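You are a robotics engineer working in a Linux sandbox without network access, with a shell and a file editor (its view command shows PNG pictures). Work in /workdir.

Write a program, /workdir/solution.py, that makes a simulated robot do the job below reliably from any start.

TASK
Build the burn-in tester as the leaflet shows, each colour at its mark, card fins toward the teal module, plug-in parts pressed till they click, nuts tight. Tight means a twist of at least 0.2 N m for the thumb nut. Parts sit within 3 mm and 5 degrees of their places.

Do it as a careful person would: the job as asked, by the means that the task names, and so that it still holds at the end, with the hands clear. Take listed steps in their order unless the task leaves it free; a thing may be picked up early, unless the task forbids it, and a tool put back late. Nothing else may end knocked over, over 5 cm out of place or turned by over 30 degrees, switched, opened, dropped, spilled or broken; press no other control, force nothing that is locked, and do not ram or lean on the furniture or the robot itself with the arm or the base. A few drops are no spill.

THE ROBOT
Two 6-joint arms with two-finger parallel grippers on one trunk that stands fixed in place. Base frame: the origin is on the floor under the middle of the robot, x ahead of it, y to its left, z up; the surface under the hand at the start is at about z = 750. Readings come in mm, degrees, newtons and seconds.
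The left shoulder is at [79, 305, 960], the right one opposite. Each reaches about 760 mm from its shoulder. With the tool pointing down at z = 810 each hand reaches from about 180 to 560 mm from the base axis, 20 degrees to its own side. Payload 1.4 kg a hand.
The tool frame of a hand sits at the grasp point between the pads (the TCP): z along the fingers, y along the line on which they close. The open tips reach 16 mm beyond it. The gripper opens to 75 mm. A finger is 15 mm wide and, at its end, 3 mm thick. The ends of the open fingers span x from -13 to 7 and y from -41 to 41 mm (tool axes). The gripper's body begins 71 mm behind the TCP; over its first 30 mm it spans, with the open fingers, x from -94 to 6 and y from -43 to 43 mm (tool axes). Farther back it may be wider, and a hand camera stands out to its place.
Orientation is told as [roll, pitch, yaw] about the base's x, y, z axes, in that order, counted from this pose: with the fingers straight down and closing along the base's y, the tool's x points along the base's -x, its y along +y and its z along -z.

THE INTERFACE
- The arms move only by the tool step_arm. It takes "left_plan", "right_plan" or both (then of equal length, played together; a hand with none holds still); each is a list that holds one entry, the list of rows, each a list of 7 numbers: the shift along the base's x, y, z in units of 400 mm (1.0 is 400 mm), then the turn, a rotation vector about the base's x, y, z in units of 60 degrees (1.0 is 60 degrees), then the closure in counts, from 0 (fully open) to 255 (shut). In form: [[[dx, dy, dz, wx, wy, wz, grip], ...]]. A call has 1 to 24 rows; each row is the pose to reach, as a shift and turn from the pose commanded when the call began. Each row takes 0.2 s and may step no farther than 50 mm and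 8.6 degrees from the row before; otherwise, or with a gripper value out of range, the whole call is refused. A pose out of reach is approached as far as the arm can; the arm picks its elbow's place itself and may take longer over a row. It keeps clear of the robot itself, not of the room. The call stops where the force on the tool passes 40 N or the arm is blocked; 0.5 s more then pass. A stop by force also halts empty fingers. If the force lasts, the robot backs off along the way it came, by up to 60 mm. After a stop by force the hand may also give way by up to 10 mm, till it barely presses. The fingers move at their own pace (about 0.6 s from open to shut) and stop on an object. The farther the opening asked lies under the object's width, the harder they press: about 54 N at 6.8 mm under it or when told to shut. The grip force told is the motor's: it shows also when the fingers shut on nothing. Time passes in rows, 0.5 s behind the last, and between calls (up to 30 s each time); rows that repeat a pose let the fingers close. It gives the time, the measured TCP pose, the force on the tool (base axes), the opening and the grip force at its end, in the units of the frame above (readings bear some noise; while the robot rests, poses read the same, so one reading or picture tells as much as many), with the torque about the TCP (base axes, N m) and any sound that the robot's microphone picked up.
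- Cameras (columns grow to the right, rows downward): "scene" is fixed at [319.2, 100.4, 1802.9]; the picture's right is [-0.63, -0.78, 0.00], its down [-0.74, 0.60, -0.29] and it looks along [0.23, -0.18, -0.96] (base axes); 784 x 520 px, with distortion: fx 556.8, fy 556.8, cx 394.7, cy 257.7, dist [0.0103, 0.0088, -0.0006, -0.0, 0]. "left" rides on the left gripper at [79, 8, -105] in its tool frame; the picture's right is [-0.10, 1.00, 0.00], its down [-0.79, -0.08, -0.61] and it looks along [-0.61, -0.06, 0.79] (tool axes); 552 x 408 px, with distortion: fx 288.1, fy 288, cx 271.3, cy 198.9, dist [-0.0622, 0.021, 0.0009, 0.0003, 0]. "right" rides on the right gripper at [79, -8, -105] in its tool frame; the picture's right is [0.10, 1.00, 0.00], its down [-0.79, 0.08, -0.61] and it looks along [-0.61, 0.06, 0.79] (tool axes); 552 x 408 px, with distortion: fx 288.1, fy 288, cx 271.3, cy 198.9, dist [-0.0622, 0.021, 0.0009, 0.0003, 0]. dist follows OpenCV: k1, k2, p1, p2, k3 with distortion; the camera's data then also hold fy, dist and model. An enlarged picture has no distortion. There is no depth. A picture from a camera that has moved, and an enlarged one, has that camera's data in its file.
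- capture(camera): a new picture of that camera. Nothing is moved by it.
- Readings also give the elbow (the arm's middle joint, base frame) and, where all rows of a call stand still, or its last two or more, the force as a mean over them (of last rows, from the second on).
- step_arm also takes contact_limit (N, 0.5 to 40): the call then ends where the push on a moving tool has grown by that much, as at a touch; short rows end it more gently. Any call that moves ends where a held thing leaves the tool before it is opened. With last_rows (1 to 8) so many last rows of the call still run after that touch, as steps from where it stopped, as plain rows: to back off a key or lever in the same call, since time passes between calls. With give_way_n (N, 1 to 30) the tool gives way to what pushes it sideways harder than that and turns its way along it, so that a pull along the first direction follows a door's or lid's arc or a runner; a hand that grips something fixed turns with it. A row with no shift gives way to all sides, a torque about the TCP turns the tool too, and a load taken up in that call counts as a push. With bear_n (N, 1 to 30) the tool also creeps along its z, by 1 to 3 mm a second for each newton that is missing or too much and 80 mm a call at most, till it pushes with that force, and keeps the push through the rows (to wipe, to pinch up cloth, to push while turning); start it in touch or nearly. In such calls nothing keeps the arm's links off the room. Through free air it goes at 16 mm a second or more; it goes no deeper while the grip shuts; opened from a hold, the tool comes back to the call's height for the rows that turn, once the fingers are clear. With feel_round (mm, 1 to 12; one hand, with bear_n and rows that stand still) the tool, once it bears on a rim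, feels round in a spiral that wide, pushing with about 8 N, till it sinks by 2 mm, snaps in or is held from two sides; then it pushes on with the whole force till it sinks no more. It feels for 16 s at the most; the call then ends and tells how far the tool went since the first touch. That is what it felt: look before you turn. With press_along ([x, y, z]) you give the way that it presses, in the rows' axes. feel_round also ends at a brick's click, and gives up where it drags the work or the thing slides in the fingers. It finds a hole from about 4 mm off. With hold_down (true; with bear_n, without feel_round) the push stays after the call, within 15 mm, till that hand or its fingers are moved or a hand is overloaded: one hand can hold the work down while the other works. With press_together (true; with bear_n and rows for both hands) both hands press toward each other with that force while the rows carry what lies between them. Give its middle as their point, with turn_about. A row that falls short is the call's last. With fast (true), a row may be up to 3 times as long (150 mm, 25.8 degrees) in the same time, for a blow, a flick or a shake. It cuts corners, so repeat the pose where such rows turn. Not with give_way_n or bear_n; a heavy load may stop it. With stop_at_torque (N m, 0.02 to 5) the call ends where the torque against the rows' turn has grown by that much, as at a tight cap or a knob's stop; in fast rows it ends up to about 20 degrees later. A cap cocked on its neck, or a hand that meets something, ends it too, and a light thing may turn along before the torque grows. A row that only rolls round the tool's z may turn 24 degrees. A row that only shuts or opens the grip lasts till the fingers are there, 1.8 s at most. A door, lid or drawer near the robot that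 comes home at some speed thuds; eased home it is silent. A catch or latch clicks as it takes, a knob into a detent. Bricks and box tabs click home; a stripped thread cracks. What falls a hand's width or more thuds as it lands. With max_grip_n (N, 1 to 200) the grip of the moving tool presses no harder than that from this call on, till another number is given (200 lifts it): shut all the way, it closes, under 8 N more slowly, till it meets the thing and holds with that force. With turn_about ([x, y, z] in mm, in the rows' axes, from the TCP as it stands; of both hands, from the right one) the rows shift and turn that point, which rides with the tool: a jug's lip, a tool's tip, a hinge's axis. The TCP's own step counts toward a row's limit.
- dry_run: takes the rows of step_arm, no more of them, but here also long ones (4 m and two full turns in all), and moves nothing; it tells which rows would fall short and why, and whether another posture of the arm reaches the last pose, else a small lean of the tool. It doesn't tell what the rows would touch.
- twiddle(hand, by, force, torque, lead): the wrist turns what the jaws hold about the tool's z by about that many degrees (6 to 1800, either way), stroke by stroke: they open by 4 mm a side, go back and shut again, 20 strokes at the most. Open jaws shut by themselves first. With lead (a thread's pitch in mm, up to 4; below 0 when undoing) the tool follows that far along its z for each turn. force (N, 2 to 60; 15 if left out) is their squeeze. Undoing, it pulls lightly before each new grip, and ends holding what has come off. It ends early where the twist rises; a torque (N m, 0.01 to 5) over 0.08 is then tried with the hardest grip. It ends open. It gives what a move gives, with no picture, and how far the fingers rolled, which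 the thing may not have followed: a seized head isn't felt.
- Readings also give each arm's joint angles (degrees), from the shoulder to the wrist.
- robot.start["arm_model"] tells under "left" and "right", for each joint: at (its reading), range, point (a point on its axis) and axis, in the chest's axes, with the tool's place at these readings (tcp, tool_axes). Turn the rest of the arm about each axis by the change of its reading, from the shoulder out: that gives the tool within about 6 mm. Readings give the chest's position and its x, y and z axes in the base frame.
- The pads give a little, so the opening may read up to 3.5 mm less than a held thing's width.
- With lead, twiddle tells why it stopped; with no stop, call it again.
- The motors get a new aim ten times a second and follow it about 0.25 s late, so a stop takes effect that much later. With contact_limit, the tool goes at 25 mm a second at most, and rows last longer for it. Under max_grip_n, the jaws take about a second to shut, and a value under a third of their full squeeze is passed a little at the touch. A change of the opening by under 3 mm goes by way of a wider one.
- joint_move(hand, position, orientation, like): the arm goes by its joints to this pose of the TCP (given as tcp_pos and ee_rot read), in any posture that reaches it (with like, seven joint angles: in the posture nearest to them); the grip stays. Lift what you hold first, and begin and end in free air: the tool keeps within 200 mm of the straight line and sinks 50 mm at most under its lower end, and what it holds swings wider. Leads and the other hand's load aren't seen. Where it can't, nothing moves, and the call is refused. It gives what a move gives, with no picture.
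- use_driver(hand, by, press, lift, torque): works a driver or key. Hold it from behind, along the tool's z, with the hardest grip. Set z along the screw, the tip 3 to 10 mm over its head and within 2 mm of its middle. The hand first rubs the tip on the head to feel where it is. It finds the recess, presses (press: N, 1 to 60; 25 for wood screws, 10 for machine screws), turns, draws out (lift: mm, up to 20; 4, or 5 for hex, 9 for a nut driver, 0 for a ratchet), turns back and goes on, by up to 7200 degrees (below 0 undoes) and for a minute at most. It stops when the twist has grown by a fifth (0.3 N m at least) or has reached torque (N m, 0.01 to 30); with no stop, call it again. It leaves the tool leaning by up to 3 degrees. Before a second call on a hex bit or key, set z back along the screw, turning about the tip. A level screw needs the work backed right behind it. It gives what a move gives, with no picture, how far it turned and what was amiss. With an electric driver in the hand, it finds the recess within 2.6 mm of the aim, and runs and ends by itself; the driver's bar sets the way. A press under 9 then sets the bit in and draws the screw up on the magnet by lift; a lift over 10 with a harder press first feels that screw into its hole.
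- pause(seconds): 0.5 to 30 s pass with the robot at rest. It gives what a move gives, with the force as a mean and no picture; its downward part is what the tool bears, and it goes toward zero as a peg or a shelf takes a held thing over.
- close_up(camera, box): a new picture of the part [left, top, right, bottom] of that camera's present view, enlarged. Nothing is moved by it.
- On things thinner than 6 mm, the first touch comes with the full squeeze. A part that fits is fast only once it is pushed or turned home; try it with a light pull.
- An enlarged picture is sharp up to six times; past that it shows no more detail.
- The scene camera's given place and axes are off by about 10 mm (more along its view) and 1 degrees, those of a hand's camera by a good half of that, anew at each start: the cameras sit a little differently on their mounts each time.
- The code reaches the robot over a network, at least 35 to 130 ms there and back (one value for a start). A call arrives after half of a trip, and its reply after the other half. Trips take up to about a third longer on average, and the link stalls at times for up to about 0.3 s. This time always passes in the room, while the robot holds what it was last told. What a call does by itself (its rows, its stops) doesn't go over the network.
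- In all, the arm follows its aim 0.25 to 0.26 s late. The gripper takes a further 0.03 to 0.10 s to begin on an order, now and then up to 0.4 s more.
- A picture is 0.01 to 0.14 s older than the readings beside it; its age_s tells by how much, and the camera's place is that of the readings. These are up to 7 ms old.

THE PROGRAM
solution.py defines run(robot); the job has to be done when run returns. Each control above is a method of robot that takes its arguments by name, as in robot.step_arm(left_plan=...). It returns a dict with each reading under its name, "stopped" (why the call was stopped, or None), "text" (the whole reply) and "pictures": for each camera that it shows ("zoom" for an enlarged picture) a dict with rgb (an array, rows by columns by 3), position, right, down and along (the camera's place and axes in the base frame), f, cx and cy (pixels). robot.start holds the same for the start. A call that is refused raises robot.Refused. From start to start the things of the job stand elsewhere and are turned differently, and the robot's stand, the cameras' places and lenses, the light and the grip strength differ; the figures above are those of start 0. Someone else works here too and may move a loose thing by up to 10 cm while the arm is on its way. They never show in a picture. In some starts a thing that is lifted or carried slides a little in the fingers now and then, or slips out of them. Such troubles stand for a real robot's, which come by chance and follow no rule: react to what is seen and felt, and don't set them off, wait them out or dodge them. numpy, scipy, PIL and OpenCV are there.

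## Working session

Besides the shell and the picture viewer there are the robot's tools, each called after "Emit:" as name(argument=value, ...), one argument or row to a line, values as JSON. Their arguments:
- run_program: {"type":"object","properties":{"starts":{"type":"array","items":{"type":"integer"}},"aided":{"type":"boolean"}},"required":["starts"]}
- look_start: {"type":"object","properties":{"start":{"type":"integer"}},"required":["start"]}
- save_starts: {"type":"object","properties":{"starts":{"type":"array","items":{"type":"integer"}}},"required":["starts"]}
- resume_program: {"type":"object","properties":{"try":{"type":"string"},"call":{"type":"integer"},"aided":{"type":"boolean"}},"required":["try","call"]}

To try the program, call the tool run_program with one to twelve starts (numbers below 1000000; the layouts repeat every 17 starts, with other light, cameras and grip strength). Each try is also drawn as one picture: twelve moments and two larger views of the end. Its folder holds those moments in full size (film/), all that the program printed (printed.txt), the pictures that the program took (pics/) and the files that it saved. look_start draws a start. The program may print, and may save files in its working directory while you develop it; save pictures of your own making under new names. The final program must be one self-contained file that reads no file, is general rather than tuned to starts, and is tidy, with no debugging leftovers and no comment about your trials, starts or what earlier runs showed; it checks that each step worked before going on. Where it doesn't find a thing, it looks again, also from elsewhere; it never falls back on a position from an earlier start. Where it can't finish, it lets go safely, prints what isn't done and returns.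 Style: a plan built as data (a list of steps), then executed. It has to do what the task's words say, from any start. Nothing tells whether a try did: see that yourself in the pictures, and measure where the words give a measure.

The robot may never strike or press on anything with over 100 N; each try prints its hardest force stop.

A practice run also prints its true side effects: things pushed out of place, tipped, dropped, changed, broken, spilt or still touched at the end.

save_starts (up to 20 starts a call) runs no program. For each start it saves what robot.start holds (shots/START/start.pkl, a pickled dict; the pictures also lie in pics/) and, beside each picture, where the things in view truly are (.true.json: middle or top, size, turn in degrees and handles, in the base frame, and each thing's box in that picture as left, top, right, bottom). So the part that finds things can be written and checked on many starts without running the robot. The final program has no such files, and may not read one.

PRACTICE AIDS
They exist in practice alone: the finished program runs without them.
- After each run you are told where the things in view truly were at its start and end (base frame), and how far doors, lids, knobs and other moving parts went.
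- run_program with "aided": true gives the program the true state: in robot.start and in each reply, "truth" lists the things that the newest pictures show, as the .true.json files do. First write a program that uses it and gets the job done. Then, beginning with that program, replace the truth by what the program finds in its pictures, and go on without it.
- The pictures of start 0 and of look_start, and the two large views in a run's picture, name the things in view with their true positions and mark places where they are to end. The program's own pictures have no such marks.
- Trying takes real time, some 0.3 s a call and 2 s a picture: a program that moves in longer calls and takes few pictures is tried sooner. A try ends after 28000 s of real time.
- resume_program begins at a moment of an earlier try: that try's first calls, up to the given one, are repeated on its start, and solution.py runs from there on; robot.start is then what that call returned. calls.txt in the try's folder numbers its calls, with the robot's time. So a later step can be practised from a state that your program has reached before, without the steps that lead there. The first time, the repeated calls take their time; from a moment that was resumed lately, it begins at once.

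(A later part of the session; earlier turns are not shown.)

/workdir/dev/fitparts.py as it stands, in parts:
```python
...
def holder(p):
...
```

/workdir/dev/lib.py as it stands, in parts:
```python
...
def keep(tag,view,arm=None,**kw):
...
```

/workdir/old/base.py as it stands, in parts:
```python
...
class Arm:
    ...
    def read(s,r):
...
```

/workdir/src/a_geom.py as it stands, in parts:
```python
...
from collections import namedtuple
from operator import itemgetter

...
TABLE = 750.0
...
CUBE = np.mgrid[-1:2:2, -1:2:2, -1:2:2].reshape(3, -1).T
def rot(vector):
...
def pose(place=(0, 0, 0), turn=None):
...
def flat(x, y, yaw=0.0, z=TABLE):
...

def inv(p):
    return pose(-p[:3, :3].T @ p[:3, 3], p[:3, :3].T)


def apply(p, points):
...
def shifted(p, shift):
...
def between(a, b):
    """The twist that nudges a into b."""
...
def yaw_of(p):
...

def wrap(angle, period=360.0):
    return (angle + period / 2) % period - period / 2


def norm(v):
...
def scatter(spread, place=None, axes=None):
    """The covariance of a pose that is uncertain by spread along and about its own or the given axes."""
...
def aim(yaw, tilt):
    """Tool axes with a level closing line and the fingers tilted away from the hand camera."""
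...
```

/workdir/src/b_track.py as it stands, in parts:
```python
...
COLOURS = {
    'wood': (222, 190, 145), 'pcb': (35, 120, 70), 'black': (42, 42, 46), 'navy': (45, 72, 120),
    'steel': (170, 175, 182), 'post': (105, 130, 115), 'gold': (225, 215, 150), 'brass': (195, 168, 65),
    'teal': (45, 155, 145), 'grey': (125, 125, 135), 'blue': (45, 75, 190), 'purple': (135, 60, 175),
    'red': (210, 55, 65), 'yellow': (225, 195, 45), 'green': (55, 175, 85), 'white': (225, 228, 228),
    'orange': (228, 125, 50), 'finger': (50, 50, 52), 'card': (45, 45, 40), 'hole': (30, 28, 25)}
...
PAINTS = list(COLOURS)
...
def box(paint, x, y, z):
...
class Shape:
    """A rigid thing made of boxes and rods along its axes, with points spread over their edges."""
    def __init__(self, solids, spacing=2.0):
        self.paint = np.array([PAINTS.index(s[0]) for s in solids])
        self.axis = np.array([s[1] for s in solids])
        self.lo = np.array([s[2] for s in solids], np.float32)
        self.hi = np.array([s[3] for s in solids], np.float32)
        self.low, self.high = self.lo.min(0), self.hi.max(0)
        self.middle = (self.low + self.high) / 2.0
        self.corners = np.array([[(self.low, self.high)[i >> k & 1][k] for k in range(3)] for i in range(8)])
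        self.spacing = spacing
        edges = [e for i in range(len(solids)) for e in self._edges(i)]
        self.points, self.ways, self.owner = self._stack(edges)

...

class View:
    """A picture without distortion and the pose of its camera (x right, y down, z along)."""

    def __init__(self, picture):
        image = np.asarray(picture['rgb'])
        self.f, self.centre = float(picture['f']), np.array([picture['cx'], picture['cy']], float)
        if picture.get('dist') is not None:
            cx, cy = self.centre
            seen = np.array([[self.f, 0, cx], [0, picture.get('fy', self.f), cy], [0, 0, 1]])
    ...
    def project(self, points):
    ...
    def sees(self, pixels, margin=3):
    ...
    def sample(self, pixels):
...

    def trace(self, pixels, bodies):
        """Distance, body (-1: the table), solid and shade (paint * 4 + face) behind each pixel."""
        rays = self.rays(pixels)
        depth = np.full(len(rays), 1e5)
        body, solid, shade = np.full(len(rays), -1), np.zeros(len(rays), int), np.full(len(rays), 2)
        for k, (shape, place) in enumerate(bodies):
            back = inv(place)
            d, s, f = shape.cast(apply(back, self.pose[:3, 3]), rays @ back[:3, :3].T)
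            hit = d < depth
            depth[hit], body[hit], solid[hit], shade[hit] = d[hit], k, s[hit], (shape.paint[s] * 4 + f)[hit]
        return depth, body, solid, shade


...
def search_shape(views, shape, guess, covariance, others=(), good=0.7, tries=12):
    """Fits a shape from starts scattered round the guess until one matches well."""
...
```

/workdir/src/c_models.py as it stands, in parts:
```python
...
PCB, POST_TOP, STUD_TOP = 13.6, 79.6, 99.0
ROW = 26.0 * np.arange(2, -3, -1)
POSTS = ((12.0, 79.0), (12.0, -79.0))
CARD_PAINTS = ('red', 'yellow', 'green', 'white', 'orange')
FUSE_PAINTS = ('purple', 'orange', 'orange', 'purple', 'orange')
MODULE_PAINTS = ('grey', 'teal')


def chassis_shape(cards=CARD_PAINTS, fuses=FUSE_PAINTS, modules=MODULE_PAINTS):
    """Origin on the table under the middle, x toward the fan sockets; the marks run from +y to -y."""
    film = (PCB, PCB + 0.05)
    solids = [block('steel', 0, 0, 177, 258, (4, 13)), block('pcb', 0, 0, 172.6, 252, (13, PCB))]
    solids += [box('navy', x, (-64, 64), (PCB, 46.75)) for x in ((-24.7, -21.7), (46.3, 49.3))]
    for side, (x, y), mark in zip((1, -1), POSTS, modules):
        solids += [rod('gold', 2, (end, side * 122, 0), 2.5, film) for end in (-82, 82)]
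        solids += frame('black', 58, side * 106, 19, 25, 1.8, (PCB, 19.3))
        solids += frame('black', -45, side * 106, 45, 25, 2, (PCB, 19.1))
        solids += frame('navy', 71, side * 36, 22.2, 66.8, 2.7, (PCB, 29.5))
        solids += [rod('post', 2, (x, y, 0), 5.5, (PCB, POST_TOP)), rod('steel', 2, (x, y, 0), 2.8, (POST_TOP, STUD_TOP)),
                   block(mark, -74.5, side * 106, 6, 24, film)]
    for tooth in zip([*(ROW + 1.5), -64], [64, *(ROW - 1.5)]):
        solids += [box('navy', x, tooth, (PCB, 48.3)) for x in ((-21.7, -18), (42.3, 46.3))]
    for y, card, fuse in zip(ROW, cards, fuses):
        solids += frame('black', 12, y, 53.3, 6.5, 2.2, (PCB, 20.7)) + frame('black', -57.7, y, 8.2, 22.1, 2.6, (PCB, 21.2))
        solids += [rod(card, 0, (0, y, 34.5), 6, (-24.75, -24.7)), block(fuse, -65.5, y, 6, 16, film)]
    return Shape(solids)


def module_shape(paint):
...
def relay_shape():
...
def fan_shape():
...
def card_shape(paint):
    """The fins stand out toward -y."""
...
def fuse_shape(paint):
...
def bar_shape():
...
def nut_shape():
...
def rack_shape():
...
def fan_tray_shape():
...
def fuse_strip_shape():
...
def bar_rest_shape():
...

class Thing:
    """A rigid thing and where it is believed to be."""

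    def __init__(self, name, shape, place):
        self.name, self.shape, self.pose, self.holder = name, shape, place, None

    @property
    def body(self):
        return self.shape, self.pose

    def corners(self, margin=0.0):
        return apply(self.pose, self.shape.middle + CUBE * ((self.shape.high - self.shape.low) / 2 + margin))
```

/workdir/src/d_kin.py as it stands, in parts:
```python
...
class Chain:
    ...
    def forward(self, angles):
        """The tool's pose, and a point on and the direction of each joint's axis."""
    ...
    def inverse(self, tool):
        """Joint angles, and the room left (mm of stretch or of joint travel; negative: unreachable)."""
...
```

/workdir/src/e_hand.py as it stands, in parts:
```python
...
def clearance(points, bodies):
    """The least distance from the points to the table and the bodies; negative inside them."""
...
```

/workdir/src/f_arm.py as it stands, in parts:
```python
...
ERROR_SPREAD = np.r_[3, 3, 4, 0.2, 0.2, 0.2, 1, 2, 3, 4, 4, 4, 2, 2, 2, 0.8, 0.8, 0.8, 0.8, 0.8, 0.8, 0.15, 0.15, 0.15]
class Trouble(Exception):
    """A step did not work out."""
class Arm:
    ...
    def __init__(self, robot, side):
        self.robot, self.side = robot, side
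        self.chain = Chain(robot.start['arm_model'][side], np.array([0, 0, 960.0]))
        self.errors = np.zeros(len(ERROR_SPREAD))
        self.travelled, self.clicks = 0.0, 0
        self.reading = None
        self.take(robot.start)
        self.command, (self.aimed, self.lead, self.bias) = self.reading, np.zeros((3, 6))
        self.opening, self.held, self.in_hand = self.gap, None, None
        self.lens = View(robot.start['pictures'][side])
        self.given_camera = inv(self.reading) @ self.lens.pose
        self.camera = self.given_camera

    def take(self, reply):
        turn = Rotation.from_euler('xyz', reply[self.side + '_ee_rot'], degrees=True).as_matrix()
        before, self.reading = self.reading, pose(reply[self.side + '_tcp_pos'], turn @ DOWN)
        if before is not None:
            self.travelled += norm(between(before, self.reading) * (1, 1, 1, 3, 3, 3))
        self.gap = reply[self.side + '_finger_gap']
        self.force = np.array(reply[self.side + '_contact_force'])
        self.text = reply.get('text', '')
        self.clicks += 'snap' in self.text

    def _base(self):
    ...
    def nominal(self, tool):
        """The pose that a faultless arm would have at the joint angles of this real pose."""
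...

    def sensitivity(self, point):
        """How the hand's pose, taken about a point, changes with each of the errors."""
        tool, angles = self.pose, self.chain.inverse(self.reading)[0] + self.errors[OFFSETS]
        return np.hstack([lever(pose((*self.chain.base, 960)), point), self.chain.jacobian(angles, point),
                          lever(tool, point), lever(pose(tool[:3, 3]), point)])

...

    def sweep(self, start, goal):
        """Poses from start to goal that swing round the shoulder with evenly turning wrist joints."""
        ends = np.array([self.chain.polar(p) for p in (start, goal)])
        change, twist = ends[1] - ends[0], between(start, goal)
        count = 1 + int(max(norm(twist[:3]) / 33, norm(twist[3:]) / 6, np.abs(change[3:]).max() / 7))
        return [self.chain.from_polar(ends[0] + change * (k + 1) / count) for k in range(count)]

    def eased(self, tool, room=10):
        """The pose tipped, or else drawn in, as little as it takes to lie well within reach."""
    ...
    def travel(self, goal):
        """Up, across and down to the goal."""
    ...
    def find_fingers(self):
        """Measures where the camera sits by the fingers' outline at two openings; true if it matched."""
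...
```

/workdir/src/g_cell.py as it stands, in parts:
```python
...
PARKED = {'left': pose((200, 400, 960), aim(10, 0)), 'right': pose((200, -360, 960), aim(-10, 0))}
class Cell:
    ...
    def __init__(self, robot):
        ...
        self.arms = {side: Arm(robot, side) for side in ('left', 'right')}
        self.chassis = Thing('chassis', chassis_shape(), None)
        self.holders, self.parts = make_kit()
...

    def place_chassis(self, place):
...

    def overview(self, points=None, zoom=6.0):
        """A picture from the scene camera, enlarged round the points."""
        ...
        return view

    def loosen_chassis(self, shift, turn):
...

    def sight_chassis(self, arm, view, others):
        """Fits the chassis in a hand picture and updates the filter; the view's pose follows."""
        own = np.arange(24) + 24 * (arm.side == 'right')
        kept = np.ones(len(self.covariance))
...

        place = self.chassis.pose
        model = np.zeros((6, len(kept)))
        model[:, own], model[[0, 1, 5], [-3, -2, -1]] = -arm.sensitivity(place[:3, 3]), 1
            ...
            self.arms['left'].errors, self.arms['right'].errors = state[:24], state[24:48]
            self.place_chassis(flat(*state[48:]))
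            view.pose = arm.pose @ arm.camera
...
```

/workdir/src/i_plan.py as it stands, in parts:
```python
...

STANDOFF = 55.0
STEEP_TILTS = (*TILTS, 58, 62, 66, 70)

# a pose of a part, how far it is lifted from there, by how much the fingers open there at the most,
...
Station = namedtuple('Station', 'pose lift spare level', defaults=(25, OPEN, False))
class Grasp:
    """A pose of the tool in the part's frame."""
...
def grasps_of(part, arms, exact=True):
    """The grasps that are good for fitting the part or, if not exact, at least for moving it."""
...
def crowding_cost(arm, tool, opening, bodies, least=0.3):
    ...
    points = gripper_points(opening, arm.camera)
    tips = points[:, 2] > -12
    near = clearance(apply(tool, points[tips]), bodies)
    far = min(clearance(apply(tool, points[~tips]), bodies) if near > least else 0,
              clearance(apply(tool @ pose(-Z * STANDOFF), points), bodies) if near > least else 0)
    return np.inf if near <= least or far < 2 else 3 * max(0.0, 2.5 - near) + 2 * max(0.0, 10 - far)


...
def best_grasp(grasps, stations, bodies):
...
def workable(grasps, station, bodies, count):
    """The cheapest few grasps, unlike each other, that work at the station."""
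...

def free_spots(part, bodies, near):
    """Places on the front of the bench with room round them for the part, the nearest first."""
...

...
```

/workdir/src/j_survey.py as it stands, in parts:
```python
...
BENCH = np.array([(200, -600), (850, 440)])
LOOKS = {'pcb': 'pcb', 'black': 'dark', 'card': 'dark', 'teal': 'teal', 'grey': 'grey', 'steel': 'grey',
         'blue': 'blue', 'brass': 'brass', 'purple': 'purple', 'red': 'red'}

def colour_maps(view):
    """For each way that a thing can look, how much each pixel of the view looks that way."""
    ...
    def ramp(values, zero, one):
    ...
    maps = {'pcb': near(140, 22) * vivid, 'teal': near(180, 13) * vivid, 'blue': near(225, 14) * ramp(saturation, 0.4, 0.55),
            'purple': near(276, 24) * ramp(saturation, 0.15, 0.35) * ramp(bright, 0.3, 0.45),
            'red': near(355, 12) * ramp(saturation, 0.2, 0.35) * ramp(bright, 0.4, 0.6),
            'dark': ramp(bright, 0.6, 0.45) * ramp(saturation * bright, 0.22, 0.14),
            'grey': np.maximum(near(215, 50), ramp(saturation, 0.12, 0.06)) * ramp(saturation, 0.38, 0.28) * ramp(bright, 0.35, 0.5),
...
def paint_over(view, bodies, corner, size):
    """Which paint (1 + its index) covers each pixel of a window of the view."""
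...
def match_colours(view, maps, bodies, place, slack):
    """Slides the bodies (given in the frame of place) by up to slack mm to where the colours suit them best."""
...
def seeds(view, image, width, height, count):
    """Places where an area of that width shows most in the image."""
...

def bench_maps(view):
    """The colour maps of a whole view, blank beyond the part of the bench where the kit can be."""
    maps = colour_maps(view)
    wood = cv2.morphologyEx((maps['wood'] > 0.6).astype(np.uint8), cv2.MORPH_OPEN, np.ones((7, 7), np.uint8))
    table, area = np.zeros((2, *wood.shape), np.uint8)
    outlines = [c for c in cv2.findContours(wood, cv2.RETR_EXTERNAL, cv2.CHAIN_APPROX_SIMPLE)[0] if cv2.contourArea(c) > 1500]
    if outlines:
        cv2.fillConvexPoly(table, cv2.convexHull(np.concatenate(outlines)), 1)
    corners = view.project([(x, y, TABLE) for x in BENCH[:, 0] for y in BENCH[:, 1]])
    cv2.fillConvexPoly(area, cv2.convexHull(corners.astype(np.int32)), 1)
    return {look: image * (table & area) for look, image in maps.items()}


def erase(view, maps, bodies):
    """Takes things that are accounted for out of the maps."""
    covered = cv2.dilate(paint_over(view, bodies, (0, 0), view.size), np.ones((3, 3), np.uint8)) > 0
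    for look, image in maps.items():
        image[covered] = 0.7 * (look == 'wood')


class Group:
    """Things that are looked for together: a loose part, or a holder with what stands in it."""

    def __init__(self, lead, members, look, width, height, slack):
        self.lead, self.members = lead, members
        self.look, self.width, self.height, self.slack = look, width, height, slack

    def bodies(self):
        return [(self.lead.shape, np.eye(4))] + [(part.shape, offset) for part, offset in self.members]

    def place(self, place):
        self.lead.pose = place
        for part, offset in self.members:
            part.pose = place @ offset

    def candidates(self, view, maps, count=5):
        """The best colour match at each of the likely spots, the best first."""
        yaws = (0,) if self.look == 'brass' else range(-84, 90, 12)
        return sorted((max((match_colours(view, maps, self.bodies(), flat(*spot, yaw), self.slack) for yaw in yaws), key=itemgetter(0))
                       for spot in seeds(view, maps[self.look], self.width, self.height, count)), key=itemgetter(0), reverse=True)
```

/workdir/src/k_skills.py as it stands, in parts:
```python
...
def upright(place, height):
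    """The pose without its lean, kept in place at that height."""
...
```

```bash
cd /workdir; cp -r src src_bak1; python - <<'E'
import re
def sub(f,a,b,n=1):
    s=open(f).read();assert a in s,(f,a);open(f,'w').write(s.replace(a,b) if n==0 else s.replace(a,b,n))
sub('src/a_geom.py','from operator import itemgetter','from itertools import permutations\nfrom operator import itemgetter')
sub('src/a_geom.py','''def inv(p):''','''def turned(p, yaw):
    return p @ pose(turn=rot(Z * yaw))


def inv(p):''')
sub('src/a_geom.py','''def wrap(angle''','''def upright(p, height=0.0):
    """The pose without its lean, kept in place at that height."""
    return pose(apply(p, Z * height) - Z * height, rot(Z * yaw_of(p)))


def wrap(angle''')
sub('src/b_track.py','''        self.paint = np.array([PAINTS''','''        self.solids = solids
        self.paint = np.array([PAINTS''')
sub('src/b_track.py','''class View:''','''def joined(bodies):
    """One shape made of placed shapes that stand square to each other."""
    return Shape([(paint, axis, *np.sort(apply(place, (lo, hi)), axis=0)) for shape, place in bodies
                  for paint, axis, lo, hi in shape.solids], bodies[0][0].spacing)


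class View:''')
sub('src/b_track.py','''    def trace(self, pixels, bodies):''','''    def colours(self, points, bodies):
        """The colour seen at each point; not a number where the point is hidden."""
        pixels = self.project(points)
        shown = self.trace(pixels, bodies)[0] > np.linalg.norm(points - self.pose[:3, 3], axis=1) - 2
        return np.where((shown & self.sees(pixels))[:, None], self.sample(pixels[None])[0], np.nan)

    def trace(self, pixels, bodies):''')
s=open('src/c_models.py').read()
s=s[:s.index('class Thing:')].rstrip()+'\n'
s=s.replace('''CARD_PAINTS = ('red', 'yellow', 'green', 'white', 'orange')
FUSE_PAINTS = ('purple', 'orange', 'orange', 'purple', 'orange')
MODULE_PAINTS = ('grey', 'teal')
''','''KIT_PAINTS = {'module': ('grey', 'teal'), 'card': ('red', 'yellow', 'green', 'white', 'orange'),
              'fuse': ('purple', 'orange', 'orange', 'purple', 'orange')}
MARKS = {'module': [(-74.5, y, PCB) for y in (106, -106)], 'card': [(-24.8, y, 34.5) for y in ROW],
         'fuse': [(-65.5, y, PCB) for y in ROW]}
''').replace('def chassis_shape(cards=CARD_PAINTS, fuses=FUSE_PAINTS, modules=MODULE_PAINTS):','def chassis_shape(marks):').replace('POSTS, modules)',"POSTS, marks['module'])").replace('zip(ROW, cards, fuses)',"zip(ROW, marks['card'], marks['fuse'])")
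open('src/c_models.py','w').write(s)
sub('src/f_arm.py','''        self.opening, self.held, self.in_hand = self.gap, None, None
''','''        self.opening, self.held, self.grasp, self.gripped, self.in_hand = self.gap, None, None, None, None
''')
sub('src/f_arm.py','''    def sensitivity(self, point):''','''    def forearm(self, tool):
        """Points along the underside of the forearm when the tool is at that pose."""
        joints = self.chain.forward(self.chain.inverse(self.nominal(tool))[0])[1][[2, 3]]
        across = np.cross(Z, joints[1] - joints[0]) / norm((joints[1] - joints[0])[:2])
        joints += across * ((apply(tool, self.chain.wrist_in_tool) - joints) @ across)[:, None]
        return np.concatenate([np.linspace(*joints, 16) + side * across - 42 * Z for side in (-25, 0, 25)])

    def sensitivity(self, point):''')
sub('src/f_arm.py','''    def sweep(self, start, goal):''','''    def grips(self, width):
        return -3.5 < self.gap - width < 1.5

    def sweep(self, start, goal):''')
sub('src/f_arm.py','''        self.clicks += 'snap' in self.text
''','''        self.stopped = reply.get('stopped')
        self.clicks += 'snap' in self.text
''')
E
cat > src/g_parts.py <<'E'


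# ---------------------------------------------------------------- things, grips and seats

TILTS = (0, 6, 12, 18, 24, 30, 35, 40, 44, 48, 51, 54)

# yaw of the closing line from the thing's y, height of the gripped point, width there, spare opening,
# cost, how far the tips reach past the point, and by how much the closing line may slope
Grip = namedtuple('Grip', 'yaw height width spare cost depth cants', defaults=(0, 8, (0,)))

# the colour by which a thing is spotted, the width and height of that patch and its reach from the thing's middle
Cue = namedtuple('Cue', 'look width height slack')

# entry is how far above its seat a part first meets the chassis
Kind = namedtuple('Kind', 'cue entry grips', defaults=(0, ()))
KINDS = {
    'chassis': Kind(Cue('pcb', 150, 14, 60)),
    'card rack': Kind(Cue('dark', 60, 20, 70)),
    'fan tray': Kind(Cue('dark', 45, 30, 70)),
    'fuse strip': Kind(Cue('dark', 30, 5, 80), 0, [Grip(90, 9, 8.6, 14, 0, 4)]),
    'bar rest': Kind(Cue('dark', 20, 5, 70)),
    'module': Kind(Cue(None, 24, 20, 14), 5.5, [Grip(0, 16, 30, 16), Grip(90, 16, 52, 14, 12)]),
    'relay': Kind(Cue(None, 24, 28, 14), 5.5, [Grip(0, 22, 28, 16), Grip(90, 22, 21, 16)]),
    'fan': Kind(Cue(None, 30, 30, 30), 16, [Grip(0, 50, 60, 13), Grip(90, 50, 15, 16, 15)]),
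    'card': Kind(Cue(None, 14, 10, 40), 25.8, [Grip(0, 58, 11.7, 12), Grip(90, 62.5, 47.6, 12, 40)]),
    'fuse': Kind(Cue(None, 10, 5, 14), 7.5, [Grip(90, 19.5, 5.1, 12), Grip(0, 19.5, 18.8, 10, 25)]),
    'bar': Kind(Cue(None, 22, 9, 80), 19.4, [Grip(90, 6, 22, 16), Grip(90, 9.5, 22, 16, 5),
                                             Grip(90, 4.5, 23, 8, 0, 4, (-34, -30, -26, -20, 20, 26, 30, 34))]),
    'nut': Kind(Cue(None, 24, 10, 14), 10.4, [Grip(0, 9, 24.5, 14, 0, 6, (0, -10, 10))])}


class Thing:
    """A rigid thing and where it is believed to be; slot is its pose in the frame of its holder, if it has one."""

    def __init__(self, kind, shape, holder=None, slot=(0, 0, 0)):
        self.kind, self.shape, self.pose, self.holder, self.slot = kind, shape, None, holder, pose(slot)
        self.cue, self.entry, self.grips = KINDS[kind]
        self.paint = PAINTS[shape.paint[0]]
        self.name = f'{self.paint} {kind}' if kind in KIT_PAINTS else kind
        self.turns, self.tilts = (range(0, 180, 15), (0,)) if kind == 'nut' else ((0,), TILTS)

    @property
    def body(self):
        return self.shape, self.pose

    def corners(self, margin=0.0):
        return apply(self.pose, self.shape.middle + CUBE * ((self.shape.high - self.shape.low) / 2 + margin))


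def make_kit():
    """The chassis, the holders and the parts, in the order in which they are looked for."""
    rack, tray = Thing('card rack', rack_shape()), Thing('fan tray', fan_tray_shape())
    strip, rest = Thing('fuse strip', fuse_strip_shape()), Thing('bar rest', bar_rest_shape())
    kit = [Thing('chassis', chassis_shape(KIT_PAINTS)), rack, tray, strip, rest, Thing('bar', bar_shape(), rest, (0, 0, 12))]
    kit += [Thing('card', card_shape(paint), rack, (0, 64 - 32 * k, 4)) for k, paint in enumerate(KIT_PAINTS['card'])]
    kit += [Thing('fuse', fuse_shape(paint), strip, (0, 72 - 36 * k, 4)) for k, paint in enumerate(KIT_PAINTS['fuse'])]
    kit += [Thing('module', module_shape(paint)) for paint in KIT_PAINTS['module']]
    for y in (48, -48):
        kit += [Thing('fan', fan_shape(), tray, (0, y, 4)), Thing('relay', relay_shape()), Thing('nut', nut_shape())]
    return kit


# the seats of each kind of part in the chassis' frame, from +y to -y, the kinds in the leaflet's order
SEATS = {'module': [(-45, y, PCB) for y in (106, -106)], 'relay': [(58, y, PCB) for y in (106, -106)],
         'fan': [(71, y, PCB) for y in (36, -36)], 'card': [(12, y, PCB + 1.4) for y in ROW],
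         'fuse': [(-57.7, y, PCB + 0.4) for y in ROW], 'bar': [(12, 0, POST_TOP)],
         'nut': [(*post, POST_TOP + 9) for post in POSTS]}
E
rm src/h_parts.py; git mv 2>/dev/null; mv src/g_cell.py src/h_cell.py; python - <<'E'
f='/workdir/src/h_cell.py';s=open(f).read()
a=s.index("        self.chassis = Thing(");b=s.index("    def overview(")
s=s[:a]+'''        self.things, self.marks, self.walls, self.front = make_kit(), dict(KIT_PAINTS), [], 0.0
        self.chassis = self.things[0]
        self.covariance = np.diag(np.r_[ERROR_SPREAD, ERROR_SPREAD, 15, 15, 1.5] ** 2)
        self.scene = View(robot.start['pictures']['scene'])
        self.given_scene = self.scene.pose

    def of_kind(self, kind):
        return [thing for thing in self.things if thing.kind == kind]

    def contents(self, holder):
        return [thing for thing in self.things if thing.holder is holder]

    def put(self, thing, place):
        """Notes where a thing is, and with it what stands in it."""
        thing.pose = place
        for part in self.contents(thing):
            part.pose = place @ part.slot

    def bodies(self, *left_out):
        return [t.body for t in self.things if t.pose is not None and t not in left_out]

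    def obstacles(self, *left_out):
        return self.bodies(*left_out) + self.walls

    def park(self, *working):
        """Takes the arms out of the way, but for the working ones."""
        for side, arm in self.arms.items():
            if arm not in working and norm(between(arm.pose, PARKED[side])[:3]) > 50:
                arm.travel(PARKED[side])

'''+s[b:]
s=s.replace('self.place_chassis(flat(*state[48:]))','self.put(self.chassis, flat(*state[48:]))')
s=s.replace('''    def sight_chassis(self, arm, view, others):
        """Fits the chassis in a hand picture and updates the filter; the view's pose follows."""
''','''    def sight_chassis(self, arm, view):
        """Fits the chassis in a hand picture and updates the filter; the view's pose follows."""
''')
s=s.replace('''        place = self.chassis.pose
        model''','''        others = self.bodies(self.chassis) + ([(arm.held.shape, arm.pose @ arm.in_hand)] if arm.held else [])
        place = self.chassis.pose
        model''')
open(f,'w').write(s)
f='/workdir/src/i_plan.py';s=open(f).read()
s=s.replace('''    tips = points[:, 2] > -12
    near = clearance(apply(tool, points[tips]), bodies)
    far = min(clearance(apply(tool, points[~tips]), bodies) if near > least else 0,
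              clearance(apply(tool @ pose(-Z * STANDOFF), points), bodies) if near > least else 0)
    return np.inf if near <= least or far < 2 else''','''    tips = points[:, 2] > -12
    near = clearance(apply(tool, points[tips]), bodies)
    if near <= least:
        return np.inf
    far = clearance(np.r_[apply(tool, points[~tips]), apply(tool @ pose(-Z * STANDOFF), points), arm.forearm(tool)], bodies)
    return np.inf if far < 2 else''')
a=s.index('def free_spots')
s=s[:a]+'''def free_spots(cell, part, near):
    """For each spot on the front of the bench, the nearest first, the part's poses that have room round them."""
    spots, bodies = np.mgrid[290:561:30, -430:351:30].reshape(2, -1).T, cell.obstacles(part)
    low, high = part.shape.low[:2] - 28, part.shape.high[:2] + 28
    footprint = np.mgrid[low[0]:high[0]:6j, low[1]:high[1]:12j, 10:11].reshape(3, -1).T
    for spot in sorted(spots, key=lambda spot: norm(spot - near)):
        places = [flat(*spot, yaw) for yaw in range(0, 360, 15)]
        yield [place for place in places if apply(place, footprint)[:, 0].min() > cell.front + 15
               and clearance(apply(place, footprint), bodies) > 8]


def plan_staging(cell, part, arms, goal):
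    """A grasp that takes the part, and a place to set it down from which one of the arms takes it to the goal."""
    origin, bodies = Station(part.pose), cell.obstacles(part)
    firsts = workable(grasps_of(part, cell.arms.values(), False), origin, bodies, 4)
    seconds = workable(grasps_of(part, arms), goal, bodies, 8)
    if firsts and seconds:
        bases = [grasps[0].arm.chain.base for grasps in (firsts, seconds)]
        for places in free_spots(cell, part, np.mean(bases, axis=0) * (0, 1) + (380, 0)):
            options = []
            for place in places:
                cost, first = best_grasp(firsts, [origin, Station(shifted(place, Z * 3), level=True)], bodies)
                if first:
                    options.append((cost + best_grasp(seconds, [Station(place), goal], bodies)[0], first, place))
            cost, first, place = min(options, key=itemgetter(0), default=(np.inf, None, None))
            if cost < np.inf:
                return first, place
    return None, None


def plan_dragging(cell, part):
    """A pose of the shut fingertips on the part's top, with the hand on its side for the sake of reach."""
    touch = Grip(0, part.shape.high[2] + 3, 0, 0, 0, 0)
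    grasps = [Grasp(arm, touch, turn, 0, cant) for arm in cell.arms.values() for turn in range(0, 360, 8)
              for cant in (-68, -64, -60, -56, -50, 50, 56, 60, 64, 68)]
    return best_grasp(grasps, [Station(part.pose, 12)], cell.obstacles(part))[1]


def find_lane(cell):
    """The least room on the roomiest way that brings the chassis to where both arms can work, and that way."""
    chassis = cell.chassis
    (x, y), yaw = chassis.pose[:2, 3], yaw_of(chassis.pose)
    xs, ys = np.linspace(x, WORK_X, int(abs(x - WORK_X) / 10) + 2), y + np.arange(-120, 121, 4.0)
    points = np.concatenate([apply(t.pose, t.shape.points[::3]) for t in cell.things
                             if t.pose is not None and chassis not in (t, t.holder)])
    aside = np.abs(points[:, 1] - ys[:, None]) - chassis.shape.high[1]
    room = np.array([np.maximum(np.abs(points[:, 0] - x) - chassis.shape.high[0], aside).min(1) for x in xs])
    penalty = np.maximum(35 - room, 0) ** 2 / 10 + 20 * np.maximum(8 - room, 0) ** 2
    swerve = np.where(np.abs(ys - ys[:, None]) < 13, (ys - ys[:, None]) ** 2 / 8, np.inf)
    cost, origins = np.where(ys == y, 0, np.inf), []
    for row in penalty[1:]:
        origins.append((cost + swerve).argmin(1))
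        cost = (cost + swerve).min(1) + row
    columns = [(cost + 4 * penalty[-1] + (ys - WORK_Y) ** 2 / 100).argmin()]
    for origin in origins[:0:-1]:
        columns.insert(0, origin[columns[0]])
    way = [flat(*stop) for stop in zip(xs[1:], ys[columns], np.linspace(yaw, 0, len(columns) + 1)[1:])]
    return room[np.arange(1, len(xs)), columns].min(), way
'''
s=s.replace('STANDOFF = 55.0\n','STANDOFF = 55.0\nWORK_X, WORK_Y = 398.0, -45.0  # where the chassis has to stand for upright hands to reach both studs\n')
open(f,'w').write(s)
f='/workdir/src/j_survey.py';s=open(f).read()
s=s.replace("""         'blue': 'blue', 'brass': 'brass', 'purple': 'purple', 'red': 'red'}""","""         'blue': 'blue', 'brass': 'brass', **dict.fromkeys(('purple', 'red', 'orange', 'yellow', 'green'), 'gaudy')}""")
s=s.replace("""            'purple': near(276, 24) * ramp(saturation, 0.15, 0.35) * ramp(bright, 0.3, 0.45),
            'red': near(355, 12) * ramp(saturation, 0.2, 0.35) * ramp(bright, 0.4, 0.6),
""","""            'gaudy': ramp(saturation - near(42, 18) * (tint - 0.1), 0.2, 0.35) * ramp(bright, 0.35, 0.55) * (1 - near(205, 30)),
""")
a=s.index('def bench_maps')
s=s[:a]+'''def bench_maps(view):
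    """The colour maps of a whole view, without what lies beyond the bench or is bulkier than the kit's things."""
    maps = colour_maps(view)
    wood = cv2.morphologyEx((maps['wood'] > 0.6).astype(np.uint8), cv2.MORPH_OPEN, np.ones((3, 3), np.uint8))
    area = np.zeros_like(wood)
    corners = view.project([(x, y, TABLE) for x in BENCH[:, 0] for y in BENCH[:, 1]])
    cv2.fillConvexPoly(area, cv2.convexHull(np.clip(corners, -9999, 9999).astype(np.int32)), 1)
    radius = 65 * view.f / norm(view.pose[:3, 3] - (550, -100, TABLE))
    cores = cv2.distanceTransform(((wood == 0) & (maps['pcb'] < 0.5)).astype(np.uint8), cv2.DIST_L2, 5) > radius
    bulky = cv2.distanceTransform(1 - cores.astype(np.uint8), cv2.DIST_L2, 5) < radius + 2
    return {look: image * (area & ~bulky & (view.blind == 0)) for look, image in maps.items()}


def erase(view, maps, bodies):
    """Takes things that are accounted for out of the maps."""
    covered = cv2.dilate(paint_over(view, bodies, (0, 0), view.size), np.ones((3, 3), np.uint8)) > 0
    for look, image in maps.items():
        image[covered] = 0.7 * (look == 'wood')


def best_match(view, maps, bodies, places, slack):
    return max((match_colours(view, maps, bodies, place, slack) for place in places), key=itemgetter(0))


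def locate(cell, thing, look, view, maps):
    """The fit of a thing, with what stands in it, at the likeliest spot that a close-up bears out."""
    bodies = [(thing.shape, np.eye(4))] + [(part.shape, part.slot) for part in cell.contents(thing)]
    shape, cue, before = joined(bodies), thing.cue, 0.0 if thing.pose is None else yaw_of(thing.pose)
    yaws = np.arange(-84, 90, 12) * (thing.kind != 'nut')
    spots = seeds(view, maps[cue.look or LOOKS.get(thing.paint, 'grey')], cue.width, cue.height, 6)
    options = [best_match(view, maps, bodies, [flat(*spot, yaw) for yaw in set(yaws)], cue.slack) for spot in spots]
    if thing.pose is not None:
        score, place = match_colours(view, maps, bodies, thing.pose, 8)
        options.append((score + 0.08, place))
    covariance = scatter((2, 2, 1.5, 0.3, 0.3, 3))
    if thing is cell.chassis and thing.pose is None:
        covariance = scatter((6, 6, 15, 1, 1, 3))
    best = 0.0, None
    for rough, place in sorted(options, key=itemgetter(0), reverse=True)[:3]:
        if rough < 0.3 or best[0] > rough + 0.55:
            break
        close = look(apply(place, shape.middle + CUBE * ((shape.high - shape.low) / 2 + 25)))
        score, place = best_match(close, colour_maps(close), bodies, [turned(place, yaw / 3) for yaw in set(yaws)], 12)
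        fit = search_shape([close], shape, place, covariance, good=0.6, tries=5)
        log('  locate', thing.name, rough, score, fit.share, fit.count, between(flat(0, 0), fit.pose))
        keep('locate ' + thing.name, close, bodies=[(shape, fit.pose)])
        if score > 0.35 and fit.share > 0.3:
            best = max(best, (score + fit.share, (turned(fit.pose, 180 * round((before - yaw_of(fit.pose)) / 180)), close)), key=itemgetter(0))
    return best[1] or (None, None)


def best_order(paints, colours):
    """The order of the paints that suits the colours best; colours that are not numbers have no say."""
    def hue(colour):
        return np.divide(colour, np.sum(colour) + 1.0)

    misfit = {paint: np.nan_to_num([norm(hue(COLOURS[paint]) - hue(c)) for c in colours]) for paint in paints}
    return min(permutations(paints), key=lambda order: sum(misfit[paint][k] for k, paint in enumerate(order)))


def sort_contents(cell, holder, view):
    """Tells by their colours which part stands in which of a holder's slots."""
    parts = cell.contents(holder)
    if len({part.paint for part in parts}) > 1:
        slots = [part.slot for part in parts]
        tops = np.array([apply(part.pose, Z * part.shape.high[2]) for part in parts])
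        for slot, paint in zip(slots, best_order([part.paint for part in parts], view.colours(tops, []))):
            part = next(part for part in parts if part.paint == paint)
            parts.remove(part)
            part.slot = slot
        cell.put(holder, holder.pose)


def search(cell, look, things, known):
    """Looks for the things with one camera; gives those that it did not find."""
    view, missing = look(), []
    maps = bench_maps(view)
    keep('whole', view)
    erase(view, maps, [t.body for lead in known for t in (lead, *cell.contents(lead))])
    for thing in things:
        place, close = locate(cell, thing, look, view, maps)
        if place is None:
            missing.append(thing)
            continue
        level = flat(*place[:2, 3], yaw_of(place) * (thing.kind != 'nut'))
        if thing is not cell.chassis:
            cell.put(thing, level)
            sort_contents(cell, thing, close)
        elif norm(between(thing.pose, level) * (1, 1, 0, 0, 0, 2)) > 7:
            cell.put(thing, level)
            cell.loosen_chassis(5, 1.5)
        erase(view, maps, [t.body for t in (thing, *cell.contents(thing))])
    return missing


def lookouts(cell):
    """Moves the arms to one pose after another from which a hand camera overlooks the bench."""
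    for x, y, yaw in ((420, 300, 0), (420, 200, 35), (250, 300, 0), (250, 200, 50)):
        for arm, side in ((cell.arms['right'], -1), (cell.arms['left'], 1)):
            cell.park(arm)
            arm.travel(arm.eased(pose((x, side * y, TABLE + 260), aim(-side * yaw, 0))))
            yield arm


def survey(cell):
    """Finds all that is not in a hand or a holder, with the hand cameras where the scene camera fails."""
    cell.park()
    held = [arm.held for arm in cell.arms.values()]
    things = [thing for thing in cell.things if thing.holder is None and thing not in held]
    missing = search(cell, cell.overview, things, [])
    poses = lookouts(cell)
    while any(thing.pose is None or thing.grips or cell.contents(thing) for thing in missing):
        arm = next(poses, None)
        if arm is None:
            break
        missing = search(cell, arm.look, missing, [thing for thing in things if thing not in missing])
    for thing in missing:
        if thing.pose is None:
            raise Trouble(f'the {thing.name} is nowhere to be seen')


def measure_bench(cell):
    """Notes the bench's front edge, and takes its right edge for a wall."""
    view = cell.overview()
    grid = np.moveaxis(np.mgrid[100:800:5, -800:300:5, TABLE:TABLE + 1], 0, -1)[:, :, 0]
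    pixels = view.project(grid).astype(np.float32)
    wood = cv2.remap(colour_maps(view)['wood'], pixels[..., 0], pixels[..., 1], cv2.INTER_LINEAR) > 0.6
    cell.front, right = grid[np.argmax(wood.mean(1) > 0.15), np.argmax(wood.mean(0) > 0.15), :2]
    cell.walls = [(Shape([box('grey', (0, 1000), (-300, 0), (0, 500))], 100), flat(0, right - 5))]
    log('bench', cell.front, right)


def find_chassis(cell):
    """Finds the chassis, and by it the errors of the arms and the cameras; reads its marks."""
    cell.park()
    cell.scene.pose, cell.chassis.pose = cell.given_scene, None
    view = cell.overview()
    seen, _ = locate(cell, cell.chassis, cell.overview, view, bench_maps(view))
    if seen is None:
        raise Trouble('the chassis is nowhere to be seen')
    cell.put(cell.chassis, flat(*seen[:2, 3], yaw_of(seen)))
    cell.loosen_chassis(10, 1)
    colours = {kind: [] for kind in MARKS}
    for arm, side in ((cell.arms['right'], -1), (cell.arms['left'], 1)):
        cell.park(arm)
        sightings = 0
        for x, y, z, yaw, tilt in ((-190, 110, 140, -35, 5), (-130, 20, 130, 10, 25), (-70, 130, 150, -60, 25)):
            arm.travel(arm.eased(cell.chassis.pose @ pose((x, side * y, z), aim(side * yaw, tilt)), 15))
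            if not sightings and not arm.find_fingers():
                continue
            view = arm.look()
            if cell.sight_chassis(arm, view):
                sightings += 1
                for kind, points in MARKS.items():
                    colours[kind].append(view.colours(apply(cell.chassis.pose, points), [cell.chassis.body]))
        if sightings < 2:
            raise Trouble(f'the {arm.side} hand camera does not make out the chassis')
    for kind, samples in colours.items():
        cell.marks[kind] = best_order(KIT_PAINTS[kind], np.ma.median(np.ma.masked_invalid(samples), axis=0).filled(np.nan))
    log('marks', cell.marks)
    cell.chassis.shape = chassis_shape(cell.marks)
    cell.park()
    seen, _ = locate(cell, cell.chassis, cell.overview, view, bench_maps(view))
'''
open(f,'w').write(s)
E
```

```text
(no output)
```

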